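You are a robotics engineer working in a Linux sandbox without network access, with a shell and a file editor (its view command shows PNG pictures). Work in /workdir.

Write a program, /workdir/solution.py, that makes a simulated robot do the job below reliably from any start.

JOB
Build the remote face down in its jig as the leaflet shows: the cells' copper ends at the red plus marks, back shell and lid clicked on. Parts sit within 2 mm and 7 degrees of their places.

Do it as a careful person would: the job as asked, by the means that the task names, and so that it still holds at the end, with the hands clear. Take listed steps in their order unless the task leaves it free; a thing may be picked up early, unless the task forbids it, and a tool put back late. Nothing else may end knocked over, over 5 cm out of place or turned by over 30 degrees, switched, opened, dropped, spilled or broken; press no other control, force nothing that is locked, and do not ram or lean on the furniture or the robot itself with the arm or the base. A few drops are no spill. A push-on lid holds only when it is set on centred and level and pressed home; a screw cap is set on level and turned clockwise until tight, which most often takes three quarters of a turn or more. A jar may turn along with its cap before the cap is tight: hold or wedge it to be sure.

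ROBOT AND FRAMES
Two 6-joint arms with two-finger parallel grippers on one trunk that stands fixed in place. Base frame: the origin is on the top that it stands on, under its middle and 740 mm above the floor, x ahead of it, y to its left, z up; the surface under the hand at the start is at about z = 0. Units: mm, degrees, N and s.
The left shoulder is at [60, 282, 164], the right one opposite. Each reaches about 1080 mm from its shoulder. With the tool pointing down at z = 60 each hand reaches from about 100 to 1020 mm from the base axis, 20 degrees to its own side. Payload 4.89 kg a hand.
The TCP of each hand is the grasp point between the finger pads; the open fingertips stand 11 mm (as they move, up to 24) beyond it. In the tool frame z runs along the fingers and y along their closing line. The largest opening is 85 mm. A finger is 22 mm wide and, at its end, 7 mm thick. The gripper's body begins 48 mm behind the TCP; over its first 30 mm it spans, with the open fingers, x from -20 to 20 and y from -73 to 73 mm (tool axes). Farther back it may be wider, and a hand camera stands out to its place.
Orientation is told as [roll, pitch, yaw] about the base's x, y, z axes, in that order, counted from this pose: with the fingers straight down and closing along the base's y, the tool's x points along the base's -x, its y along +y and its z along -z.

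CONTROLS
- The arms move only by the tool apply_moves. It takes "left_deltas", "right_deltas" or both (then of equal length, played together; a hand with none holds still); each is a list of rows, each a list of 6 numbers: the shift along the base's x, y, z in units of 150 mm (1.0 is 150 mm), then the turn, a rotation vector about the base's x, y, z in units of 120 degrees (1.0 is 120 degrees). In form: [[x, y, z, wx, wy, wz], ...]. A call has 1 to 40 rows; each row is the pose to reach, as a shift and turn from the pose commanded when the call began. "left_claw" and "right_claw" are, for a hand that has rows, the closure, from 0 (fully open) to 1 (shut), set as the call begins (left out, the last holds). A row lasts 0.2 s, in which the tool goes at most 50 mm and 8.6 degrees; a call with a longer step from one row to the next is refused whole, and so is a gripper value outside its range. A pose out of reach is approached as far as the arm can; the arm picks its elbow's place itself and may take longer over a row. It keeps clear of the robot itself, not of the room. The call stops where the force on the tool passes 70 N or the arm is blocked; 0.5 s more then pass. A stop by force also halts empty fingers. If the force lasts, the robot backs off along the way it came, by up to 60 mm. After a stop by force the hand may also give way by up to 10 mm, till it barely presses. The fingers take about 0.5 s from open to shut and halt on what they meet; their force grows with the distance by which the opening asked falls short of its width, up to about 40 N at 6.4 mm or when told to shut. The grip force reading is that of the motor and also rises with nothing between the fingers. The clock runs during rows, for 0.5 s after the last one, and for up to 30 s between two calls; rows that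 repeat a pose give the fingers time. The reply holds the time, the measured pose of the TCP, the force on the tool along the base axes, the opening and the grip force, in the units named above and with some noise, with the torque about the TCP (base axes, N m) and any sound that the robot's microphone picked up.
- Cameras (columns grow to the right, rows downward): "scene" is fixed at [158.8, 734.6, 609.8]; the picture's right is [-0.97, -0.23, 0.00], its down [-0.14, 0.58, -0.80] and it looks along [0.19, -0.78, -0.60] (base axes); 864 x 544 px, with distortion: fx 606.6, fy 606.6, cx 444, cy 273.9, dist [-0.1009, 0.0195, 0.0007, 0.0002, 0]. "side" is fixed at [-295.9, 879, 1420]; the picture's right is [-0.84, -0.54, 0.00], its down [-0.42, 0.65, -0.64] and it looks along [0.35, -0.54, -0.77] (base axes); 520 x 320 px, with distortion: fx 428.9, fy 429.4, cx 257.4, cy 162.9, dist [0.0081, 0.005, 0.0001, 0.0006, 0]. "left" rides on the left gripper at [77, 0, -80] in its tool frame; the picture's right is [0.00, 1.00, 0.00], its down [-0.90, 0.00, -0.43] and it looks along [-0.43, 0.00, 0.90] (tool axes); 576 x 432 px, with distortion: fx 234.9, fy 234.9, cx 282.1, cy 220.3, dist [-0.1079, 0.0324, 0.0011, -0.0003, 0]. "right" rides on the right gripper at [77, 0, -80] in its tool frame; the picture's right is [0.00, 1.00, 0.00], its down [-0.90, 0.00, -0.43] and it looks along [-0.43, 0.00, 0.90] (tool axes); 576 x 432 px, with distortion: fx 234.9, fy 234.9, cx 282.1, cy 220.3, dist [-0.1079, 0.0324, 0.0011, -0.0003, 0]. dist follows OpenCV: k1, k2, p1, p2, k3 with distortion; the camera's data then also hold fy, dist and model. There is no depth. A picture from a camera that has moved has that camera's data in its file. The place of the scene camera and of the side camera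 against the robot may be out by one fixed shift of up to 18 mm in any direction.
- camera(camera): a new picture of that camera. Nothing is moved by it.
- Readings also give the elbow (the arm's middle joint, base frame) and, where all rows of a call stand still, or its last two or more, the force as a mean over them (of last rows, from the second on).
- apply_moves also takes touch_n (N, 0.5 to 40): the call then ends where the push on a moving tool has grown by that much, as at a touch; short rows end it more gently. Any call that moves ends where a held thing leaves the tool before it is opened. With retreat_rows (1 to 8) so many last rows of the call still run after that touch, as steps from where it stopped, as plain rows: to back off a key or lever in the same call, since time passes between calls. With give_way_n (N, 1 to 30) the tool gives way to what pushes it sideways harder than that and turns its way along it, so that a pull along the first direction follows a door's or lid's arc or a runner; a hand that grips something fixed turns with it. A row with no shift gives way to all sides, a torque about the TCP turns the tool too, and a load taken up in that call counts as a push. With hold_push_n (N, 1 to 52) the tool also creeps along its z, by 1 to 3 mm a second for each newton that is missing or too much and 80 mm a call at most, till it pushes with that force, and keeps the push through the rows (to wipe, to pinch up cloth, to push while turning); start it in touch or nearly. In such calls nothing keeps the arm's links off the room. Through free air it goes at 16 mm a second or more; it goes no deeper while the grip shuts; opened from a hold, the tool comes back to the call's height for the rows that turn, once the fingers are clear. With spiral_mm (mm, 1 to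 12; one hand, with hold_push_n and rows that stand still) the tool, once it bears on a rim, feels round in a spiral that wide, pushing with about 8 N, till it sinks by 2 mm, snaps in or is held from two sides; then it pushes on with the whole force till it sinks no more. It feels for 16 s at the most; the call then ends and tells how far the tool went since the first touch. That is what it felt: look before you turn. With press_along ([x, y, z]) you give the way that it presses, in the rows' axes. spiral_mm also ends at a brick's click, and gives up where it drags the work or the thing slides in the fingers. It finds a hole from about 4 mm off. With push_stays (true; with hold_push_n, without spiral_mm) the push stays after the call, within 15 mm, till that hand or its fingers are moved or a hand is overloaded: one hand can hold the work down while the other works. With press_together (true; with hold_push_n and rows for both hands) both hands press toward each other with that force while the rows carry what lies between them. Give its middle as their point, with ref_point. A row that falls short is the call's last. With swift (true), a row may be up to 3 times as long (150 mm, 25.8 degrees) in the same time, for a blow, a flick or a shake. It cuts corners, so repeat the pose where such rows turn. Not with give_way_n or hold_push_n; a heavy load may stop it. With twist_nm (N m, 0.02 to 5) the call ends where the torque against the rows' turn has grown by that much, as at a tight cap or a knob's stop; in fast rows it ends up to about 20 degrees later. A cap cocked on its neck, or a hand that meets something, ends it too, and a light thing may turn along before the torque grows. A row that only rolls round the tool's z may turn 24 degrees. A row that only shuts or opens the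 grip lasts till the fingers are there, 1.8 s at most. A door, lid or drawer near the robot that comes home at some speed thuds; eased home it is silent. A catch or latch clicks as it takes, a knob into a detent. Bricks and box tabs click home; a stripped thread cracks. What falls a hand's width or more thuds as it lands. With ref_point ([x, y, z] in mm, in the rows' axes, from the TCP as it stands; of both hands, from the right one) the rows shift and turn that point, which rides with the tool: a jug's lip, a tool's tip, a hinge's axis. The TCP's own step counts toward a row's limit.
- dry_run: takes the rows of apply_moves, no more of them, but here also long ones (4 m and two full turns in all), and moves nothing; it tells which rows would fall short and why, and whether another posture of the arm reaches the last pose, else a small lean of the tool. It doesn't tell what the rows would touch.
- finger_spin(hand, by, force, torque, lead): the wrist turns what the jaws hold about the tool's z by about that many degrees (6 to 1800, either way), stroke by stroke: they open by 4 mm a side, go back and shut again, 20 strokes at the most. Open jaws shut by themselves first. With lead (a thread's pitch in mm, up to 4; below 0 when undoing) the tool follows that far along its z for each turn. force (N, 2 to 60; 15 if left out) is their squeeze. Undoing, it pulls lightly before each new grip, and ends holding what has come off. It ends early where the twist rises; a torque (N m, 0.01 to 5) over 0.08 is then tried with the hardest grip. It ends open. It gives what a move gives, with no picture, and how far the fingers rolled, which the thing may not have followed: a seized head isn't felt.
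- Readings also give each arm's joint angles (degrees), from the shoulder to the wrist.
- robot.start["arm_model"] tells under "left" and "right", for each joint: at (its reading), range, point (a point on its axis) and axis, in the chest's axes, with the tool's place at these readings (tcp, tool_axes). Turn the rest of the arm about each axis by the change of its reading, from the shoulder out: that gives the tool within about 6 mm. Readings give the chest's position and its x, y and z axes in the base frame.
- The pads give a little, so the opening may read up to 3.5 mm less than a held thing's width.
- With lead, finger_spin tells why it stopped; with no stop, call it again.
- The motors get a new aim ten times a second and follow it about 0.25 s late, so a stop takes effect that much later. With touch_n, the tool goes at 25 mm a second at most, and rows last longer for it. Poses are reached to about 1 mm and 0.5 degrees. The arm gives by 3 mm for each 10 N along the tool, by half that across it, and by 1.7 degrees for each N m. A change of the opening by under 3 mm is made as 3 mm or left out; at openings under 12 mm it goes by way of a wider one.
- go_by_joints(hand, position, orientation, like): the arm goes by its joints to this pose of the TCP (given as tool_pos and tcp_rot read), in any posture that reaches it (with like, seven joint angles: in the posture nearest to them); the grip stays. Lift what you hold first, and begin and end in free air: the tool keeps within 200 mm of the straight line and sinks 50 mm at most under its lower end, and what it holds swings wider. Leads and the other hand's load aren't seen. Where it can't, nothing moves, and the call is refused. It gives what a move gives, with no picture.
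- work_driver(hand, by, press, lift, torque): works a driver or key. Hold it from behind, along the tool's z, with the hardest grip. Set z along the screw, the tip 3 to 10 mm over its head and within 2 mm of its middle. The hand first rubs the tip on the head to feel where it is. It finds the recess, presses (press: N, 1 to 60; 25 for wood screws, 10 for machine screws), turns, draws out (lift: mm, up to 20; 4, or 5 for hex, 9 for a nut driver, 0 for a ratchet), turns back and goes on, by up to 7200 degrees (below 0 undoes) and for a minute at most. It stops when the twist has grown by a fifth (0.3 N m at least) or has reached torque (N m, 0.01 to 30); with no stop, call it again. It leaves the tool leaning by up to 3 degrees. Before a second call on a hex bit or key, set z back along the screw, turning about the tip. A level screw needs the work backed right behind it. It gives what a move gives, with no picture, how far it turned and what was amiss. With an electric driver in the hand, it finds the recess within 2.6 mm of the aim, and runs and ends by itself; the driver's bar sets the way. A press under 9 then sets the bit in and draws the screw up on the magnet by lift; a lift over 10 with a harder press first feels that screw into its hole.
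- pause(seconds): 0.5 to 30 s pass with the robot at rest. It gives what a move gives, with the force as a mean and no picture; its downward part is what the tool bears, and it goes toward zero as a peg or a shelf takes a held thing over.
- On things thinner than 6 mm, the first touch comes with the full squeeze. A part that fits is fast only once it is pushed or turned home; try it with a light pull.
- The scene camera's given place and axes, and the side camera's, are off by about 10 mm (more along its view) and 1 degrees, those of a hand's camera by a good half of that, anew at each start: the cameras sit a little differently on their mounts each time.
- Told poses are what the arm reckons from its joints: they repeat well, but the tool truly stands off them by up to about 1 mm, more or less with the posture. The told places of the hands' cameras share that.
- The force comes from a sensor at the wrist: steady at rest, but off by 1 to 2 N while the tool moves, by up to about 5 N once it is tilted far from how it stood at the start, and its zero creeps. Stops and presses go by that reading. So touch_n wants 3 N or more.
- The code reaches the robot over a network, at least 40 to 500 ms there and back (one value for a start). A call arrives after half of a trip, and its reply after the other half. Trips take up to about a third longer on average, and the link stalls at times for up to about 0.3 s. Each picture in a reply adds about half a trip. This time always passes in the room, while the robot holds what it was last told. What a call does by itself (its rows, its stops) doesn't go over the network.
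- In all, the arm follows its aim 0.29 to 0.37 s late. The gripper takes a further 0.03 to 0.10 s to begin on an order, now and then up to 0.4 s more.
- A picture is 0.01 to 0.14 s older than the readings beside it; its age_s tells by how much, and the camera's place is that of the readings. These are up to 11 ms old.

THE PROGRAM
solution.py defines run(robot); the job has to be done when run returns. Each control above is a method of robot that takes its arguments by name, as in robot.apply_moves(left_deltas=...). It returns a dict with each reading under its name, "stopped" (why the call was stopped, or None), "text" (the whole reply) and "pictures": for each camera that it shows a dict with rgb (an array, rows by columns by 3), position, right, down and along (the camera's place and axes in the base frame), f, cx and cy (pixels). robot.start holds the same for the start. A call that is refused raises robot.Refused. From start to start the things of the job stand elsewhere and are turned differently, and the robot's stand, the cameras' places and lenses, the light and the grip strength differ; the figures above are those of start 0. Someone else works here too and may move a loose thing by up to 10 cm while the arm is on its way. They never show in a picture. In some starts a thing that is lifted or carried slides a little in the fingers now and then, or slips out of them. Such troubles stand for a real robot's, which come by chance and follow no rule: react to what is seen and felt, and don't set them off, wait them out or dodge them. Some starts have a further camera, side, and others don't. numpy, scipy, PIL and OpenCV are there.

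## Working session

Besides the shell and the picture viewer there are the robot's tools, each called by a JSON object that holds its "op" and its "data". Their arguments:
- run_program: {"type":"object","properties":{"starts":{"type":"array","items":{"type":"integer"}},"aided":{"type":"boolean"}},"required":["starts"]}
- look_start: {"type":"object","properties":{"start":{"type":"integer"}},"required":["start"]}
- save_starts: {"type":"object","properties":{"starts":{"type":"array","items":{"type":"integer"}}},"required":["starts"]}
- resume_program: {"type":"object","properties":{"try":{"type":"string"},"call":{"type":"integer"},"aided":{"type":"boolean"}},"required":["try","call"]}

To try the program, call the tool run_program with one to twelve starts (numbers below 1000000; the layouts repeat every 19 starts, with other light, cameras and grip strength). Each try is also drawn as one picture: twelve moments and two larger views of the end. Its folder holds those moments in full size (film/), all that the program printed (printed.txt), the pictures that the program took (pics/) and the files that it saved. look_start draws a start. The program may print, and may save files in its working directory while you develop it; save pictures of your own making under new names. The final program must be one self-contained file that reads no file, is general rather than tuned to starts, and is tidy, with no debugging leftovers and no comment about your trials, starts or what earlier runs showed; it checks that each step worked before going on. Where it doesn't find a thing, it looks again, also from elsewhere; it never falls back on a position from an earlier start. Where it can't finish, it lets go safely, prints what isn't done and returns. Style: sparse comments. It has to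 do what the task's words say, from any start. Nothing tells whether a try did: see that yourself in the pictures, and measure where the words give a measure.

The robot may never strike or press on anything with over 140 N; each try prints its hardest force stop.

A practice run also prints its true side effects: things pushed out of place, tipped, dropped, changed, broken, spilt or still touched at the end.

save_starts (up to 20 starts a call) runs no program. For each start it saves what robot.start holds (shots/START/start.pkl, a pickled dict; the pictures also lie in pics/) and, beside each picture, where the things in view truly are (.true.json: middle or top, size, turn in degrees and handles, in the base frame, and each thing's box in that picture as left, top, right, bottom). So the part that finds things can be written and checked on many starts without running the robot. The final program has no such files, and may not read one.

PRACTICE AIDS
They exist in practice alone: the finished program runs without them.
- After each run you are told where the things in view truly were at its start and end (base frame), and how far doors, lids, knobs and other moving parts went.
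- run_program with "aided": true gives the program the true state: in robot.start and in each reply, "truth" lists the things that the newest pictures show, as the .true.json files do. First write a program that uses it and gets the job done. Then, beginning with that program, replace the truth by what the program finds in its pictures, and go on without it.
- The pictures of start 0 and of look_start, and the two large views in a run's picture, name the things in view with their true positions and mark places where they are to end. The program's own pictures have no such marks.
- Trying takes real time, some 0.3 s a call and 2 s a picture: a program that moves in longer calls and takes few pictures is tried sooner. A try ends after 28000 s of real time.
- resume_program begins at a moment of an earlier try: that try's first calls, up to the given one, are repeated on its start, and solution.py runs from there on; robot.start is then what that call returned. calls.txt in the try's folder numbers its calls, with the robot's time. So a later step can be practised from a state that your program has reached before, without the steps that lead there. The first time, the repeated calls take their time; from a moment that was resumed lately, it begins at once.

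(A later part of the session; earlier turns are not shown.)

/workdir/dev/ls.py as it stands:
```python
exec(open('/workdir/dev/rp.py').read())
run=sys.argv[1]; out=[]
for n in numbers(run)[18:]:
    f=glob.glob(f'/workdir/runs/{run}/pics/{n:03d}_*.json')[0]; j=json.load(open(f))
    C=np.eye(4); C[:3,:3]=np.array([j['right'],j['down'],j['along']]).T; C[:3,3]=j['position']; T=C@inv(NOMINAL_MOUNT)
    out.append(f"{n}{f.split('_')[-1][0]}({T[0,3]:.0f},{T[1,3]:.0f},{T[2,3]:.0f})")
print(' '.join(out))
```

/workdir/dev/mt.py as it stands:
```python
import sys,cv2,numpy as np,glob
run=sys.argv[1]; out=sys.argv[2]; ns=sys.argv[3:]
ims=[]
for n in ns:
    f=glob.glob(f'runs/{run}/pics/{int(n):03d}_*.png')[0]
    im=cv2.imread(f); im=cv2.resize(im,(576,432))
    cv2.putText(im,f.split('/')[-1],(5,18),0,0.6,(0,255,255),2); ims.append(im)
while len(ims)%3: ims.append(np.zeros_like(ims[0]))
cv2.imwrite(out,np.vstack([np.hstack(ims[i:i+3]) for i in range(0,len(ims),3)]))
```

View /workdir/runs/043_start7609/film.png

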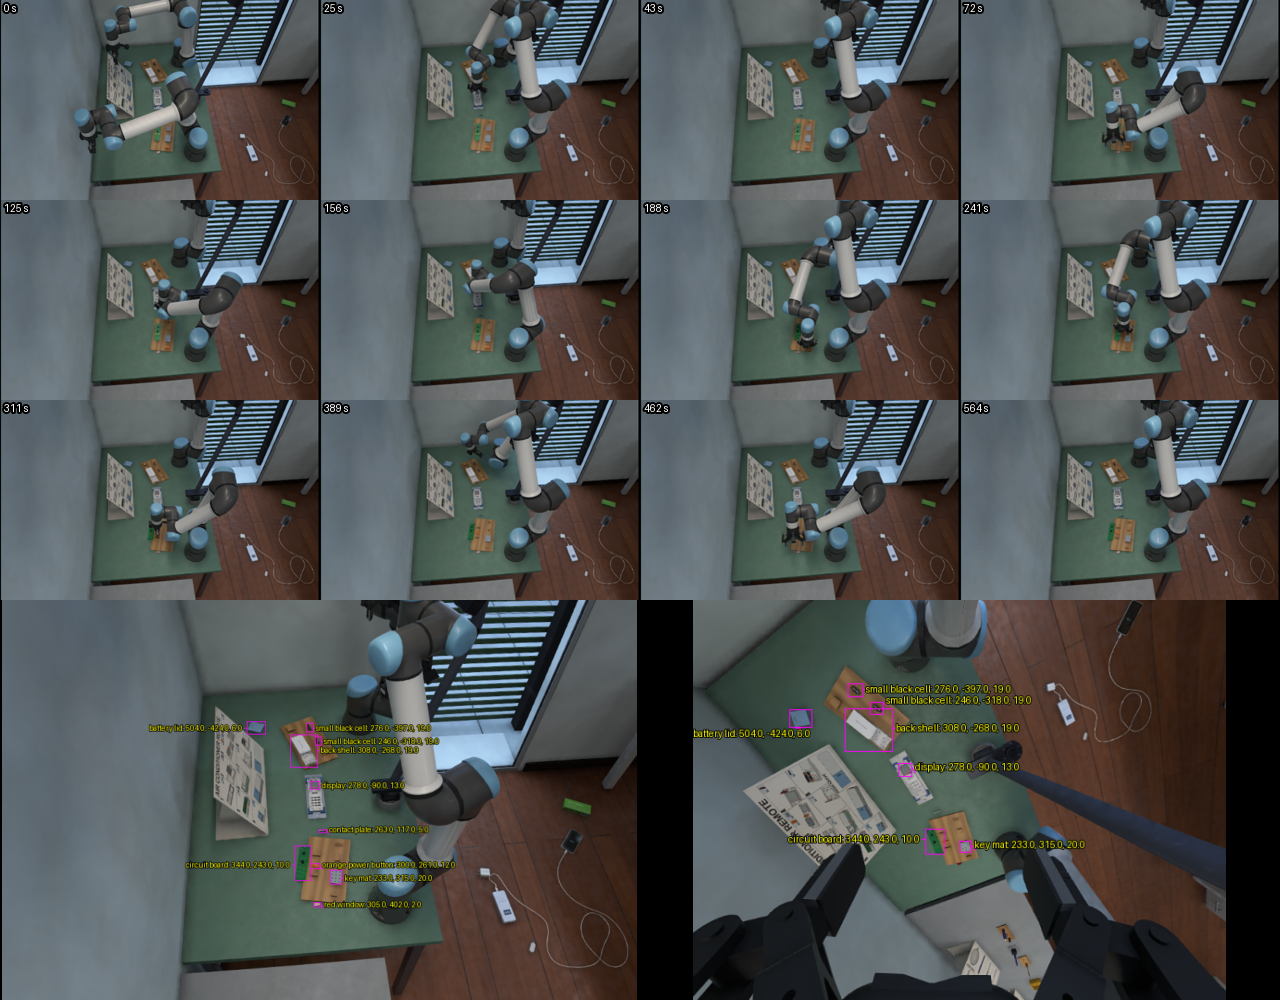

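View /workdir/runs/043_start7618/film.png

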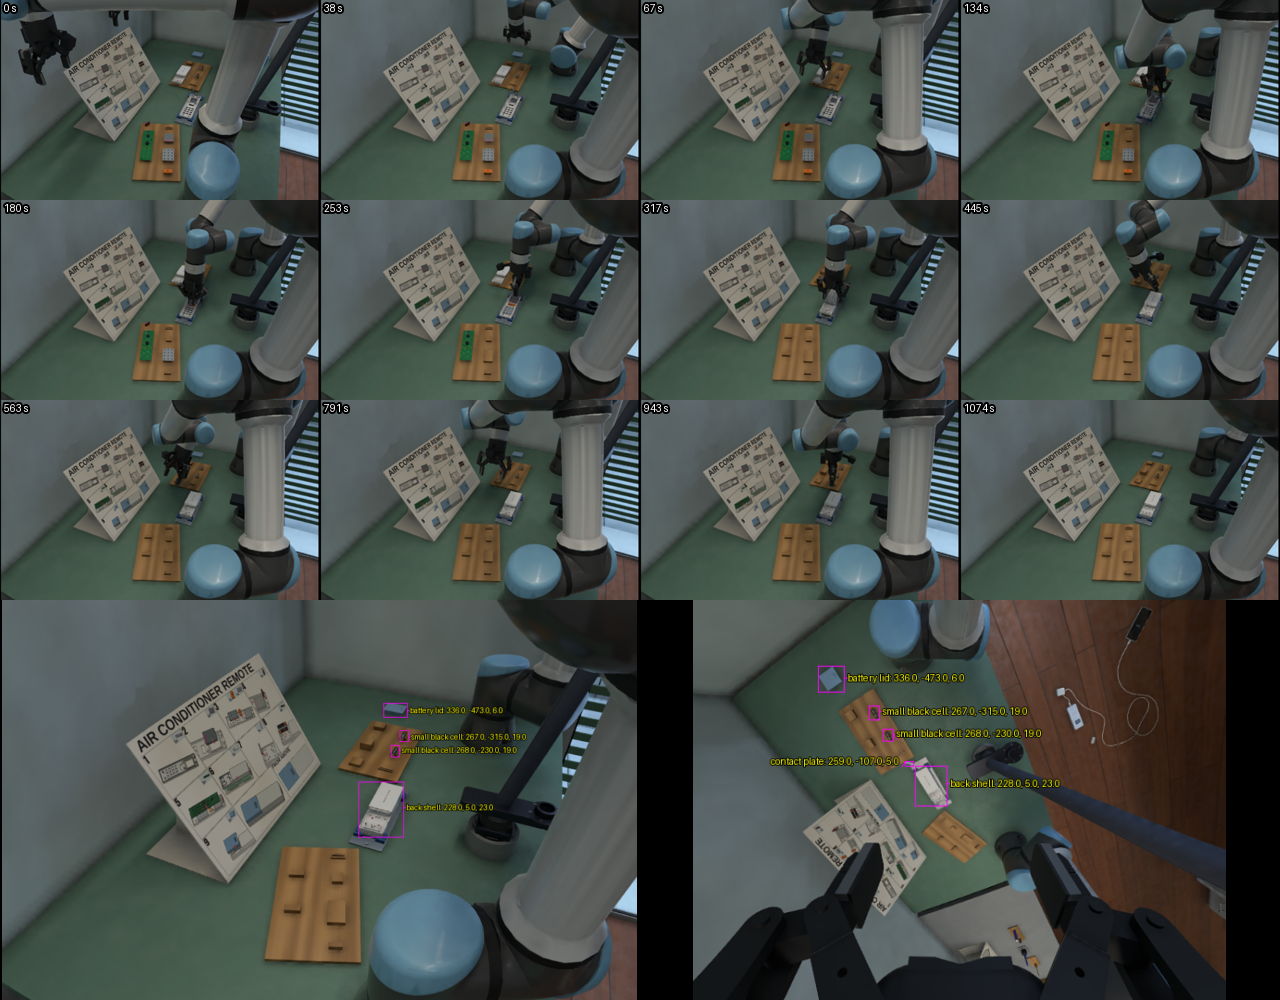

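```bash
cd /workdir; cat runs/043_start7609/printed.txt; python dev/ls.py 043_start7609 | head -300; wc -l src/*
```

```text
Not done (power button: it is nowhere to be seen): power button, key mat, red window, circuit board, back shell, contact plate, cell, cell, battery lid
70l(219,239,71) 73l(220,238,59) 79l(220,239,57) 87l(242,109,71) 91l(240,147,59) 95l(234,139,62) 101l(234,139,62) 103l(278,-90,47) 115l(278,-90,71) 121r(246,383,71) 123r(246,384,61) 129r(247,383,62) 137r(255,259,71) 140r(259,283,60) 144r(273,278,64) 147r(260,281,60) 156r(260,282,71) 159r(260,282,61) 162r(272,274,63) 167l(301,141,122) 170l(300,242,122) 174l(273,276,70) 178l(273,281,64) 185l(261,281,71) 187l(260,281,60) 200r(289,265,71) 203r(289,266,63) 206r(289,266,64) 210l(301,124,122) 214l(301,224,121) 217l(331,-37,122) 220l(331,114,121) 223l(331,263,122) 226l(331,403,122) 229l(331,362,242) 234r(336,32,129) 237r(336,-117,128) 240r(336,-268,129) 243r(336,-408,128) 246r(336,-368,249) 249r(257,59,88) 252r(257,-66,88) 255r(257,-191,88) 258r(258,-316,89) 262r(258,-440,88) 265r(257,-566,88) 268r(356,70,88) 271r(356,-56,89) 274r(356,-180,88) 277r(357,-305,88) 280r(356,-431,88) 283r(536,-427,89) 286r(536,-552,88) 291l(257,-66,82) 294l(257,60,82) 297l(256,184,82) 300l(256,309,82) 303l(256,434,82) 306l(256,559,82) 309l(350,-71,82) 312l(351,55,82) 316l(350,180,82) 319l(350,304,82) 323l(531,299,82) 326l(531,424,83) 329l(531,548,81) 334l(331,-37,122) 337l(331,113,122) 340l(331,263,122) 344l(331,403,122) 347l(331,363,242) 351r(337,33,129) 354r(335,-117,129) 357r(336,-268,128) 360r(336,-407,129) 363r(336,-369,249) 366r(257,59,88) 370r(258,-66,89) 373r(257,-190,88) 376r(257,-316,88) 379r(257,-441,88) 382r(257,-566,88) 385r(356,70,89) 388r(357,-55,88) 391r(356,-180,88) 394r(356,-304,89) 397r(356,-431,88) 400r(536,-426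,88) 404r(536,-553,89) 408l(256,-66,82) 411l(256,59,82) 414l(256,184,81) 417l(256,310,82) 420l(256,435,83) 423l(256,558,82) 427l(350,-70,81) 430l(350,54,82) 433l(350,180,82) 436l(350,305,82) 440l(531,299,82) 443l(531,423,82) 446l(530,548,82)
  153 src/p1_geometry.py
  258 src/p2_models.py
  433 src/p3_vision.py
  313 src/p4_motion.py
  707 src/p5_task.py
 1864 total
```

```bash
cd /workdir; python dev/mt.py 043_start7609 tmp/m.png 121 123 129 137 140 144 147 156 159 162 167 170; sed -n 118,215p runs/043_start7609/calls.txt | cut -c1-200
```

```text
118 208.9 s dry_run
119 212.6 s apply_moves
120 212.7 s camera
121 218.1 s dry_run
122 221.9 s apply_moves
123 221.9 s camera
124 228.4 s apply_moves
125 230.5 s apply_moves
126 231.7 s apply_moves
127 233.2 s apply_moves
128 234.3 s dry_run
129 234.5 s dry_run
130 237.2 s apply_moves
131 237.3 s camera
132 240.8 s apply_moves
133 240.9 s camera
134 246.1 s dry_run
135 249.9 s apply_moves
136 250.0 s camera
137 255.6 s apply_moves
138 255.7 s dry_run
139 259.9 s apply_moves
140 260.0 s camera
141 260.1 s dry_run
142 261.6 s apply_moves
143 261.7 s camera
144 265.2 s dry_run
145 265.4 s dry_run
146 267.8 s apply_moves
147 267.9 s camera
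148 273.5 s apply_moves
149 277.9 s apply_moves
150 277.9 s camera
151 283.8 s apply_moves
152 284.9 s apply_moves
153 285.7 s dry_run
154 285.9 s dry_run
155 289.7 s apply_moves
156 289.7 s camera
157 293.3 s apply_moves
158 293.4 s camera
159 298.2 s dry_run
160 299.3 s apply_moves
161 302.5 s apply_moves
162 310.7 s apply_moves
163 312.0 s apply_moves
164 313.2 s apply_moves
165 314.5 s apply_moves
166 319.8 s apply_moves
167 320.0 s dry_run
168 320.1 s dry_run
169 325.1 s apply_moves
170 325.2 s camera
171 329.4 s apply_moves
172 329.5 s camera
173 335.3 s dry_run
174 336.5 s apply_moves
175 336.6 s camera
176 342.2 s apply_moves
177 342.3 s dry_run
178 346.4 s apply_moves
179 346.5 s camera
180 346.6 s dry_run
181 348.2 s apply_moves
182 348.3 s camera
183 348.9 s dry_run
184 351.2 s apply_moves
185 351.3 s camera
186 351.4 s dry_run
187 353.2 s apply_moves
188 353.2 s camera
189 353.4 s dry_run
190 355.1 s apply_moves
191 355.2 s camera
192 355.3 s dry_run
193 357.1 s apply_moves
194 357.1 s camera
195 357.3 s dry_run
196 359.0 s apply_moves
197 359.1 s camera
198 364.3 s apply_moves
199 364.4 s dry_run
200 368.8 s apply_moves
201 368.9 s camera
202 369.0 s dry_run
203 370.8 s apply_moves
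204 370.8 s camera
205 371.0 s dry_run
206 372.7 s apply_moves
207 372.8 s camera
208 372.9 s dry_run
209 374.7 s apply_moves
210 374.8 s camera
211 374.9 s dry_run
212 376.6 s apply_moves
213 376.7 s camera
214 377.9 s dry_run
215 381.3 s apply_moves
```

```bash
cd /workdir; cat src/p5_task.py
```

```text
# ---------------------------------------------------------------- the job

def note(*words):
    pass


PUT, HAND_OVER, TURN_OVER, DRAG = 'put', 'hand over', 'turn over', 'drag'


class Grip:
    """A tool pose in a part's frame, the part's width there, and how far under it the jaws are told to shut."""

    def __init__(self, tips, width, squeeze, cost, use):
        self.tool = backed(tips, tip_reach(width))
        self.width, self.squeeze, self.cost, self.use = width, squeeze, cost, use
        self.on_table = use in (HAND_OVER, TURN_OVER)

    def squared(self, held):
        """A part's pose in the tool's frame once the jaws have centred it and turned it their way."""
        return twist(untwist(held @ self.tool) * [1, 0, 1, 0, 1, 0]) @ inv(self.tool)


def top_grips(tips, width, squeeze=7.0, sidestep=0.0, cost=0.0, use=PUT):
    """Upright grips and, for places that the arm can't reach upright, leaning ones."""
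    grips = []
    for flip, lean in itertools.product((0, 180), (0, 15, -15, 26, -26, 36)):
        rise = abs(np.tan(np.radians(lean))) * (PAD_HALF - sidestep)
        leaning = tips @ pose(yaw=flip) @ tool_at(sidestep * np.sign(lean), 0, rise, 0, lean)
        grips.append(Grip(leaning, width, squeeze, cost + 40 * abs(lean), use))
    return grips


def pokes(step, T):
    """Ways to set the shut fingertips on top of a part, however it lies."""
    x, y, _ = apply(T, [step.press_x or step.model.middle[0], 0, step.model.middle[2]])
    top = apply(T, step.model.corners)[:, 2].max()
    return [grip for yaw in (0, 45, 90, 135) for grip in top_grips(inv(T) @ pose(x, y, top, yaw), 0.0, sidestep=8, use=DRAG)]


def end_grips(model):
    """Grips on the ends of a thin part that lies flat; they leave its upper half free."""
    return [Grip(pose(-up * model.high[0], 0, 4.5 - PAD_HALF, pitch=90 * up) @ tool_at(0, 0, 0, 90 + 90 * up),
                 2 * model.high[1], 4.0, 0, HAND_OVER) for up in (1, -1)]


def turning_grips(model):
    """Grips on an end of a part that lies upside down; the more they lean, the farther it can be turned."""
    grips = []
    for quarter, lean in itertools.product(range(4), (-30, -15, 0)):
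        length, width = model.high[quarter % 2], 2 * model.high[1 - quarter % 2]
        corner = pose(z=model.high[2]) @ UPSIDE_DOWN @ pose(yaw=90 * quarter) @ tool_at(-0.75 * length, 0, lean / 30, 0, lean)
        grips.append(Grip(corner @ pose(-PAD_HALF), width, 5.0, 30 * (30 + lean + width - 2 * model.high[:2].min()), TURN_OVER))
    return grips


class Step:
    """A part's seat in the jig and its grips.

    Counted from the seat, the part meets its guides at the height `entry` and is within them under `inside`.
    With a lead it comes down that far beside its seat, to pass the window.
    """

    def __init__(self, model, seat, grips, entry, inside, press_x=0.0, lead=0.0, clicks=False):
        self.model, self.seat, self.grips = model, seat, grips
        self.entry, self.inside, self.press_x, self.lead, self.clicks = entry, inside, press_x, lead, clicks


CELL_GRIPS = top_grips(pose(z=-2.3), 10.5, sidestep=8)
STEPS = [
    Step(DISPLAY, pose(45, 0, 11), top_grips(pose(), 34, 4) + top_grips(pose(yaw=90), 36, 4, cost=400), 3.0, 1.0),
    Step(BUTTON, pose(9, 0, 11),
         top_grips(pose(-4, 0, -0.6), 28, 4) + top_grips(pose(0, 0, -0.6, 90), 13, 4, cost=700), 4.0, 2.0, -4),
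    Step(MAT, pose(-31.2, 0, 11), top_grips(pose(z=-1), 38, 4) + top_grips(pose(0, 0, -1, 90), 50, 4, cost=400), 3.0, 1.0),
    Step(WINDOW, pose(74, 0, 11), top_grips(pose(0, 0, 6, 90), 4.6) + end_grips(WINDOW), 5.0, 3.0),
    Step(BOARD, pose(-1, 0, 16.1),
         [grip for yaw in (0, 45, 90, 135) for grip in top_grips(pose(3, 0, 3.2, yaw), 12, cost=3 * yaw)], 3.9, 1.2, 3),
    Step(BACK, pose(0, 0, 16), top_grips(pose(5, 0, 5), 50.4), 6.5, 2.3, 5, lead=1.8, clicks=True),
    Step(PLATE, pose(-68.05, 0, 21), top_grips(pose(0, 0, 4.8, 90), 3) + end_grips(PLATE), 5.7, 2.6),
    Step(CELL, pose(-44, 9.5, 26.25), CELL_GRIPS, 9.5, 7.5),
    Step(CELL, pose(-44, -9.5, 26.25, 180), CELL_GRIPS, 9.5, 7.5),
    Step(LID, pose(-46.4, 0, 24.3),
         top_grips(pose(z=3), 50.2) + top_grips(pose(0, 0, 5.5, 90), 60, cost=900), 4.0, 2.6, clicks=True),
]
NUDGES = [(0, 0), (0.8, 0), (-0.8, 0), (0, 0.8), (0, -0.8)]
PLUS_MARK = [(8 + x, y, -5.2) for x, y in 1.5 * compass(4)]
ATTEMPTS, PATIENCE = 20, 800.0
SUNK, SEATED = -1.7, 1.3
OPEN_TABLE = np.array([405.0, 0, 0])
DRAG_LENGTH = 45.0
TURNING_LEAN = 80.0
WRIST_SAG = 1.3

# Where the camera is held over the bench, on the hand's own side: x, y, height and yaw.
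OVERVIEWS = [(320, 260, 350, 0), (320, 120, 330, 0), (320, 200, 300, -60)]
SWEEP = [(330, y, 230, -90) for y in (0, 150, 300, 440)] + [(330, 400, 350, -90)]
CLOSE_SWEEP = [(x, y, 190, yaw) for x, yaw in ((230, -45), (370, -125), (530, -90)) for y in range(-40, 600, 125)]


class Job:
    def __init__(self, robot):
        self.link = Link(robot)
        self.room = Room([self.link.base(name) for name in ('left', 'right')], self.things)
        self.left, self.right = (Hand(self.link, self.room, name) for name in ('left', 'right'))
        self.left.other, self.right.other = self.right, self.left
        self.hand = None
        self.jig = {}
        self.places = {}
        self.stands = []
        self.disturbed = False
        self.misses = []
        self.setbacks = []
        self.placed = []

    def use(self, hand):
        if hand is not self.hand:
            hand.other.travel(hand.other.rest, FULL_OPENING)
            self.hand = hand

    def look(self, tag):
        return self.hand.look()

    def work(self):
        """The jig and the parts in it, each with its pose in the jig."""
        return [(JIG, pose())] + [(step.model, step.seat) for step in self.placed]

    def screens(self):
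        return [(model, self.jig[self.hand] @ at) for model, at in self.work()]

    def things(self):
        """What a carried part has to pass over, as boxes with their frames."""
        waiting = [step.model.footprint(self.places[step]) for step in STEPS[len(self.placed) + 1:] if step in self.places]
        return [(model.boxes, T) for model, T in self.screens()] + waiting

    # ---- getting to know the bench

    def survey(self):
        for hand in (self.left, self.right):
            hand.move(shifted(hand.tool, z=max(0.0, 340 - hand.tool[2, 3])), 40)
            hand.move(tool_at(380, 250 * hand.side, 340), 40)
        views = []
        for hand in (self.right, self.left):
            self.use(hand)
            self.calibrate()
            views += self.sweep(SWEEP)
        self.room.leaflet, self.room.leaflet_boxes = find_leaflet(views), LEAFLET.boxes
        note('room', self.room.leaflet, self.room.left, self.room.right, self.room.front)
        for step in sorted(STEPS, key=lambda step: (step.model in (WINDOW, PLATE), -np.prod(step.model.high - step.model.low))):
            self.spot(step, views)
        self.stands = [(np.array([[-70, 70, -70, 70, 0, STANDS_Z]]), pose(*T[:2, 3])) for T in self.places.values() if T[2, 3] > 10]

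    def sweep(self, lookouts):
        hand, views = self.hand, []
        for x, y, height, yaw in lookouts:
            goal = hand.looking_at(np.array([x, y * hand.side, 0]), height, yaw * hand.side)
            route = hand.route(goal, opening=FULL_OPENING)
            if hand.reaches(FULL_OPENING, route):
                hand.follow(route, FULL_OPENING)
                views.append(self.look('low'))
                if height > 300:
                    self.room.widen(views[-1])
        return views

    def calibrate(self):
        """Finds the jig, and from three views of it how the camera sits on the hand."""
        hand = self.hand
        for lookout in OVERVIEWS:
            score, jig = max(map(find_jig, self.sweep([lookout])), key=first, default=(0, None))
            note('overview', score, jig)
            if score < RECOGNISED:
                continue
            views = []
            for yaw, lean, distance in ((0, CAMERA_LEAN, 175), (70 * hand.side, 0, 165), (-70 * hand.side, 0, 165)):
                hand.travel(hand.looking_at(jig[:3, 3] * [1, 1, 0], distance, yaw, lean))
                views.append(self.look('calib'))
            scores, poses = zip(*map(find_jig, views))
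            note('close', np.array(scores), *poses)
            if min(scores) > RECOGNISED and max(turn_between(T, poses[0]) for T in poses) < 10:
                self.jig[hand], quality = fit_mount(hand, views, poses)
                note('calib', hand.name, self.jig[hand], quality, untwist(inv(NOMINAL_MOUNT) @ hand.mount))
                if quality > 0.4:
                    return
                hand.mount = NOMINAL_MOUNT
        raise Stuck('the jig was not found')

    # ---- finding a part

    def doubts(self, step):
        mistakable = {JIG: 0.2, step.model: 2.0}
        return ([(model, T, mistakable.get(model, 0.02)) for model, T in self.screens()]
                + [(other.model, T, 2.0 if other.model is step.model else 0.8) for other, T in self.places.items() if other is not step]
                + [(step.model, T, 0.25) for T in self.misses])

    def spot(self, step, views):
        """Looks for the part in these views and notes its place."""
        score, T, view = recognise(step.model, views, self.doubts(step))
        note('spot', step.model.name, score, T)
        if score > RECOGNISED - 0.1:
            others = [other for other in views if other is not view and other.shows(step.model, T)]
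            self.places[step] = settle_on(step.model, T, [view] + others[:2])[1]
            note('at', self.places[step], len(others))
        return step in self.places

    def find(self, step, near=None):
        """Looks round the place where the part was, and then all over the bench."""
        if near is not None:
            x, y = near[:2, 3]
            if y * self.hand.side < -150:
                self.use(self.hand.other)
            x, y = np.clip(x, 300, 400), min(y * self.hand.side, 480)
            if self.spot(step, self.sweep([(x, y - 100, 230, -90), (x, y, 230, -90)])):
                return
        for lookouts in (SWEEP, CLOSE_SWEEP):
            for hand in (self.hand, self.hand.other):
                self.use(hand)
                if self.spot(step, self.sweep(lookouts)):
                    return
        self.misses = []
        raise Lost('it is nowhere to be seen')

    def locate(self, step, views):
        """Updates the part's place from close views; returns those views that show it there."""
        model, before = step.model, self.places.pop(step)
        score, T, _ = recognise(model, views[-1:], self.doubts(step), [before])
        note('seen', score, T)
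        if score < RECOGNISED - 0.3:
            self.misses.append(before)
            self.find(step, before)
            return []
        score, T = settle_on(model, T, views[-1:], self.screens())
        if len(views) > 1:
            pair = [views[-1], max(views[:-1], key=lambda view: norm((view.camera - views[-1].camera)[:3, 3]))]
            joint, U = max(settle_on(model, T, pair, self.screens(), self.disturbed),
                           settle_on(model, before, pair, self.screens()), key=first)
            note('joint', joint, score)
            T, views = (U, views) if joint > max(score - 0.33, RECOGNISED - 0.1) else (T, views[-1:])
        self.places[step] = T
        note('part', T, len(views))
        return views

    # ---- taking a part

    def meeting_pose(self, hand):
        return tool_at(375, 20 * hand.side, 90, -90 * hand.side, -45)

    def off_seat(self, step, T):
        """How far the part is from its seat, and by how much it is turned from it."""
        seat = self.jig[self.hand] @ step.seat
        return norm(T[:2, 3] - seat[:2, 3]), turn_between(step.model.nearest(T, seat), seat)

    def failures(self, T):
        """The hands and widths of the grips that have failed on the part at this place."""
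        return [(hand, grip.width) for hand, grip, place in self.setbacks if norm(place[:2, 3] - T[:2, 3]) < 10]

    def options(self, step, T, views):
        """Yields the ways to take the part or, where that keeps failing, to drag it."""
        failures = self.failures(T)
        widths = [width for _, width in failures]
        distance, turn = self.off_seat(step, T)
        reluctance = -500 if distance < 2.5 and turn < 8 and not failures else 2200 - 900 * np.count_nonzero(widths)
        grips = turning_grips(step.model) if step.model.posture(T) == OVERTURNED else step.grips
        aliases = [U for U in step.model.aliases(T) if not (views and step.model.lies_flat(U) and cramped(U, views[0]))]
        ways = list(itertools.product(grips, aliases)) + [(grip, T) for grip in pokes(step, T)]
        for hand, (grip, U) in itertools.product((self.left, self.right), ways):
            take, seat = U @ grip.tool, self.jig[hand] @ step.seat
            if take[2, 2] > -0.6:
                continue
            put = {PUT: seat @ grip.tool, HAND_OVER: self.meeting_pose(hand)}.get(grip.use, take)
            room = min(hand.clearance(shifted(V, z=z), grip.width + 14, hand.other.rest) for V in (take, put) for z in (0, 40))
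            if room > 0 and self.obstruction(inv(self.jig[hand]) @ take, grip.width) < self.slack(step.model, U, grip):
                cost = (grip.cost + 200 * (hand is not self.hand) + 20 * max(0, 15 - room) + 2 * turn_between(U, seat)
                        + abs(hand.wrist_turn(take)) + abs(hand.wrist_turn(put)) + reluctance * (grip.use == DRAG)
                        + 400 * widths.count(grip.width) + 150 * failures.count((hand, grip.width)))
                yield cost, hand, grip, U, take, put

    def choose(self, step, T, views):
        """Picks a hand and a grip; returns the grip and the part's pose, renamed if it is alike both ways round."""
        for _, hand, grip, U, take, put in sorted(self.options(step, T, views), key=first)[:25]:
            self.use(hand)
            opening = grip.width + 16
            if hand.reaches(opening, hand.route(take, opening=opening), hand.route(put, take, opening=grip.width)):
                hand.grip = grip
                note('chose', hand.name, grip.width, grip.cost, grip.use)
                return grip, U
        self.misses = [miss for miss in self.misses if norm((miss - T)[:2, 3]) > 15] + [self.places.pop(step)]
        raise Stuck('no hand reaches it')

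    def step_aside(self, take, target):
        """Takes the camera to where it sees the target from another side than it does from the grip."""
        hand, yaw, narrow = self.hand, split_turn(take)[0], self.hand.grip.width + 16
        places = [tool_at(*take[:3, 3], yaw + turn) for turn in (70, -70, 40, -40)]
        places += [hand.looking_at(target, 150, yaw + turn, lean) for lean in (0, -20) for turn in (70, -70, 40, -40, 120, -120)]
        for U, opening in itertools.product(map(hand.raised, places), (FULL_OPENING, narrow)):
< truncated lines 295-398 >
...ded(shifted(part, *spot - apply(part, model.middle))) @ inv(held)
            room = min(hand.clearance(U, hand.grip.width + 16) for U in (T, hand.raised(T)))
            if room > 0:
                overlap = lift_over(hand.underside(T), self.things() + self.stands, 12)
                poses.append((3 * overlap + rank + abs(turn) / 10 + max(0, 30 - room), T))
        return [T for _, T in sorted(poses, key=first)]

    def set_down(self, hand):
        """Puts what the hand holds on bare table or, failing that, right where it is; returns the part's pose."""
        model, held = hand.load
        for T in self.parking_poses(hand)[:25]:
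            route = hand.route(hand.raised(T))
            if hand.reaches(FULL_OPENING, route, [T]):
                hand.follow(route)
                break
        hand.feel(shifted(model.grounded(hand.tool @ held), z=-8) @ inv(held), 5)
        T = hand.tool @ held
        hand.release()
        return T

    def turning_poses(self):
        """Poses with the tool nearly level and as low as it can be, the best first."""
        hand, poses = self.hand, []
        for (rank, spot), yaw in itertools.product(enumerate(self.bare_spots()), range(-180, 180, 15)):
            T = tool_at(*spot, yaw, TURNING_LEAN)
            points = hand.underside(T)
            T = shifted(T, z=2 + max(-points[:, 2].min(), lift_over(points, self.things() + self.stands, 5)))
            room = min(hand.clearance(T), hand.clearance(hand.raised(T)))
            if room > 0:
                poses.append((T[2, 3] + 0.5 * rank + 0.3 * max(0, 20 - room), T))
        return [T for _, T in sorted(poses, key=first)]

    def turn_over(self, step):
        """Swings the held part up past the vertical and lets it tip onto its right side."""
        hand, (model, held) = self.hand, self.hand.load
        for T in self.turning_poses()[:12]:
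            route = hand.route(shifted(T, z=12))
            if hand.reaches(FULL_OPENING, route, [T]):
                hand.follow(route)
                hand.feel(T, 8)
                note('turning', T @ DOWN, hand.tool @ held)
                hand.play([hand.tool] * 5, hand.grip.width + 12)
                hand.load = None
                self.places[step] = model.grounded(pose(*apply(T @ held, model.middle), yaw_of(T @ pose(pitch=70) @ held)))
                return hand.move(shifted(hand.tool, z=40), 10)
        self.places[step] = self.set_down(hand)
        raise Stuck('there is no room to turn it over')

    def close_on(self, model, T):
        """Shuts the fingers on the part; tells whether they have it."""
        hand, grip = self.hand, self.hand.grip
        hand.open_to(max(0.0, grip.width - grip.squeeze))
        note('grip', untwist(inv(T @ grip.tool) @ hand.tool), hand.opening, hand.read('finger_force'), hand.read('ft_force'))
        hand.load = (model, grip.squared(inv(hand.tool) @ T)) if hand.holding else None
        return hand.holding

    def watch_load(self, view):
        """Notes how the part has slid in the fingers; of the plate too little shows for that."""
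        model, held = self.hand.load
        if not self.hand.holding:
            raise Stuck('it slipped out of the fingers')
        if model is not PLATE:
            self.hand.load = model, track(model, held, view)
        note('held', untwist(self.hand.load[1] @ inv(held)), self.hand.opening)

    def hand_over(self, step):
        """The other hand takes the part by its top."""
        giver, taker, model = self.hand, self.hand.other, step.model
        giver.travel(self.meeting_pose(giver))
        self.watch_load(self.look('offered'))
        giver_tool = self.jig[taker] @ inv(self.jig[giver]) @ giver.tool
        T = giver_tool @ giver.load[1] @ pose(z=-WRIST_SAG)
        grip = max((g for g in step.grips if not g.cost and g.use == PUT), key=lambda g: -(T @ g.tool)[0, 0])
        self.hand, views = taker, []
        taker.travel(backed(T @ grip.tool, 110), grip.width + 16)
        for distance, roll in ((40, 45), (16, 0)):
            taker.move(backed(T @ grip.tool, distance) @ pose(yaw=roll * taker.side))
            views.append(self.look('taking'))
        T, _ = fit_edges(model, T, views, [1.5, 1.5, 0.01, 2, 2, 2], [(finger_model(giver.opening), giver_tool)], T)
        note('offered', untwist(inv(giver_tool @ giver.load[1]) @ T), _)
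        taker.grip = grip
        for depth in (0.0, 2.3):
            taker.move(backed(T @ grip.tool, 9), opening=grip.width + 12)
            taker.feel(backed(T @ grip.tool, -0.7 - depth), 5, opening=grip.width + 6)
            if self.close_on(model, T @ pose(z=-depth)):
                break
        else:
            raise Stuck('the other hand did not get it')
        giver.open_to(giver.opening + 8)
        giver.load = None
        taker.move(backed(taker.tool, 40), 8)
        giver.move(backed(giver.tool, 80))
        giver.travel(giver.rest, FULL_OPENING)
        self.watch_load(self.look('lifted'))

    # ---- putting it in

    def see_jig(self, view):
        hand = self.hand
        model, at = next((item for item in self.work() if item[0] is BACK), (JIG, pose()))
        screens = [screen for screen in self.screens() if screen[0] is not model] + [(hand.load[0], hand.tool @ hand.load[1])]
        T, _ = fit_edges(model, self.jig[hand] @ at, [view], [0.7, 0.7, 0.3, 0.1, 0.1, 0.3], screens)
        note('jig', untwist(inv(self.jig[hand]) @ T @ inv(at)), _)
        return T @ inv(at)

    def read_mark(self, step):
        """Turns a cell's seat so that its copper end comes to the plus mark."""
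        view = self.look('marks')

        def redness(seat):
            return view.sample(view.likeness('red', 0.7), self.jig[self.hand] @ seat, PLUS_MARK).mean()
        note('marks', redness(step.seat), redness(CELL.half_turned(step.seat, 'yaw')))
        step.seat = max((step.seat, CELL.half_turned(step.seat, 'yaw')), key=redness)

    def lift_over_work(self, points):
        """How far the points, told in the jig's frame, have to be raised to clear the work."""
        return lift_over(points, [(model.boxes, at) for model, at in self.work()])

    def obstruction(self, tool, width):
        """The same for the fingers at a tool pose."""
        if norm(tool[:2, 3]) > 170:
            return 0.0
        soles = [(x, side * (width / 2 + y), tip_reach(width) - rise) for side in (1, -1)
                 for half, thick, rise in ((PAD_HALF, PAD_THICK, 0), (8, 13.5, 4.5))
                 for x in np.linspace(-half, half, 12) for y in np.arange(0.5, thick + 2, 1.0)]
        return self.lift_over_work(apply(tool, soles))

    def put(self, step):
        """Lowers the part into its guides and lets go; one that won't go in is set down to be taken afresh."""
        hand = self.hand

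        def tool(jig, height, x=0.0, y=0.0):
            return jig @ shifted(step.seat, x, y, height) @ inv(hand.load[1])

        def caught():
            note('down', let_go, untwist(inv(jig @ step.seat) @ hand.tool @ hand.load[1]), hand.read('ft_force'))
            return (inv(jig @ step.seat) @ hand.tool @ hand.load[1])[2, 3] > max(let_go + 1.1, step.inside)
        for x, y in NUDGES:
            hand.travel(tool(self.jig[hand], max(step.entry, self.obstruction(tool(pose(), 0), hand.grip.width)) + 7))
            view = self.look('over')
            self.watch_load(view)
            jig = self.see_jig(view)
            let_go = self.obstruction(tool(pose(), 0), hand.grip.width)
            hand.move(tool(jig, max(step.entry, let_go) + 2.5, x + step.lead, y))
            if step.lead and not hand.feel(tool(jig, step.entry - 1.7, x + step.lead, y), 5, 1.5):
                hand.feel(tool(jig, step.entry - 1.7, x, y), 5, 1.5)
            hand.feel(tool(jig, let_go - 0.7 * (let_go == 0), x, y), 7, 1.5)
            if caught():
                hand.joggle((1.0, 1.8), 3.5)
            if not caught():
                self.places[step] = jig @ step.seat
                return hand.release()
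        self.places[step] = self.set_down(hand)
        raise Stuck('it does not go in')

    def fingertips(self, step, T, height):
        """The pose of the shut fingers over the part's top."""
        return tool_at(*apply(T, [step.press_x, 0, step.model.high[2]]) + [0, 0, tip_reach(0) + height], split_turn(self.hand.tool)[0])

    def press(self, step, force):
        """Presses on the part; tells how far it then stands proud of its seat."""
        hand, seat = self.hand, self.jig[self.hand] @ step.seat
        hand.move(self.fingertips(step, seat, 7), opening=0)
        touched = hand.feel(self.fingertips(step, seat, -2 - 0.4 * force), force, 2)
        note('press', force, touched, hand.tool[2, 3] - self.fingertips(step, seat, 0)[2, 3], hand.read('ft_force'))
        return hand.tool[2, 3] - self.fingertips(step, seat, 0)[2, 3] if touched else -np.inf

    def clicked(self, step):
        return step.clicks and self.link.clicks > 0

    def finish(self, step):
        """Presses the part home, and checks by touch, sound and sight that it sits as it should."""
        hand, seat = self.hand, self.jig[self.hand] @ step.seat
        hand.move(self.fingertips(step, seat, 13))
        height = self.press(step, 8)
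        if height >= SEATED and not step.clicks:
            height = self.press(step, 8)
        if step.clicks and -2 < height < 3:
            for force in (25, 40):
                if not self.clicked(step):
                    height = self.press(step, force)
            if not self.clicked(step):
                hand.play([hand.tool] * 25, hold_push_n=50)
                note('held push', hand.tool[2, 3] - self.fingertips(step, seat, 0)[2, 3], hand.read('ft_force'))
                hand.play([shifted(hand.tool, z=15)] * 2)
        hand.move(self.fingertips(step, seat, 13))
        hand.move(hand.raised(hand.tool), opening=FULL_OPENING)
        _, quality = fit_edges(step.model, seat, [self.look('pressed')], [1, 1, 0.5, 1, 1, 2], self.screens())
        note('pressed', untwist(inv(seat) @ _), quality)
        if self.clicked(step) or SUNK < height < (0.8 if step.clicks else SEATED) and quality > 0.22:
            return
        if step.model is PLATE and height > SUNK and hand.grip.use == PUT:
            self.pick(PLATE, shifted(seat, z=1.4), hand.grip)
            self.places[step] = self.set_down(hand)
        elif step.model is PLATE:
            del self.places[step]
        raise Stuck('it does not sit in its place')

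    def left_in_bay(self, step):
        """Tells whether the plate has left the fingers over its seat; there it shows too little and has to be felt for."""
        return (step.model is PLATE and step in self.places and not self.hand.load
                and all(self.off_seat(step, T)[0] < 20 for T in (self.places[step], self.hand.tool)))

    def back_off(self, step):
        """Brings the hands clear after a mishap."""
        hand = self.hand
        if hand.other.load:
            self.hand = hand.other
            hand.load = None
            hand.open_to(hand.opening + 6)
            hand.move(backed(hand.tool, 60), 8)
            hand.travel(hand.rest, FULL_OPENING)
            hand = self.hand
        if hand.load and (self.clicked(step) or not hand.holding):
            self.places[step] = self.landing(step.model, hand.tool @ hand.load[1])
            hand.load = None
        if not hand.load:
            hand.open_to(min(FULL_OPENING, hand.opening + 4))
        hand.play(hand.between(hand.tool, hand.raised(hand.tool), 8))

    def attempt(self, step):
        """One go at a step; tells whether the part is in."""
        model = step.model
        if self.left_in_bay(step):
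            self.finish(step)
            return True
        if not self.hand.load:
            grip, T, views = self.examine(step)
            if grip.use == DRAG:
                return self.shove(step, T, grip, views)
            self.pick(model, T, grip)
            self.hand.move(self.hand.raised(self.hand.tool), 8)
            self.watch_load(self.look('lifted'))
        if self.hand.grip.use == TURN_OVER:
            self.turn_over(step)
            return False
        if self.hand.grip.use == HAND_OVER:
            self.hand_over(step)
        self.put(step)
        self.finish(step)
        return True

    def shove(self, step, T, grip, views):
        """Drags the part onto its seat if that is near, or else into the open; tells whether it is in."""
        distance, turn = self.off_seat(step, T)
        if distance > 25 or turn > 45 or len(self.failures(T)) > 3:
            self.drag_clear(step, T, grip, views)
            self.setbacks.append((self.hand, grip, T))
            return False
        seat = self.jig[self.hand] @ step.seat
        self.drag(step.model, T, grip, levelled(seat) @ inv(levelled(step.model.nearest(T, seat))))
        self.places[step] = seat
        self.finish(step)
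        return True

    def assemble(self, step):
        self.misses, self.setbacks, self.link.clicks = [], [], 0
        reason, began = None, self.link.readings['time']
        for attempt in range(ATTEMPTS):
            self.disturbed = attempt > 0
            try:
                if reason:
                    self.back_off(step)
                if self.clicked(step) or self.attempt(step):
                    return
            except MISHAPS as trouble:
                note('TROUBLE', trouble)
                self.look('trouble')
                if step in self.places and self.hand.grip:
                    self.setbacks.append((self.hand, self.hand.grip, self.places[step]))
                reason, before = trouble, reason
                if isinstance(reason, Lost) and isinstance(before, Lost) or self.link.readings['time'] > began + PATIENCE:
                    break
        raise Stuck(f'{step.model.name}: {reason}')

    def build(self):
        for step in STEPS[len(self.placed):]:
            note('==', step.model.name)
            if step.model is CELL:
                self.read_mark(step)
            self.assemble(step)
            self.placed.append(step)
            self.places.pop(step, None)

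    def withdraw(self):
        """Sets down what a hand still holds and takes the hands away."""
        for hand in (self.left, self.right):
            if hand.load:
                with contextlib.suppress(Stuck):
                    self.set_down(hand)
            else:
                hand.open_to(min(FULL_OPENING, hand.opening + 4))
        for hand in (self.left, self.right):
            hand.travel(hand.rest)

    def run(self):
        try:
            self.survey()
            self.build()
        except MISHAPS as trouble:
            note('GAVE UP', trouble)
            print(f'Not done ({trouble}):', ', '.join(step.model.name for step in STEPS[len(self.placed):]))
        try:
            self.withdraw()
        except Stuck as trouble:
            print(f'The hands could not be taken away: {trouble}')


def run(robot):
    Job(robot).run()
```

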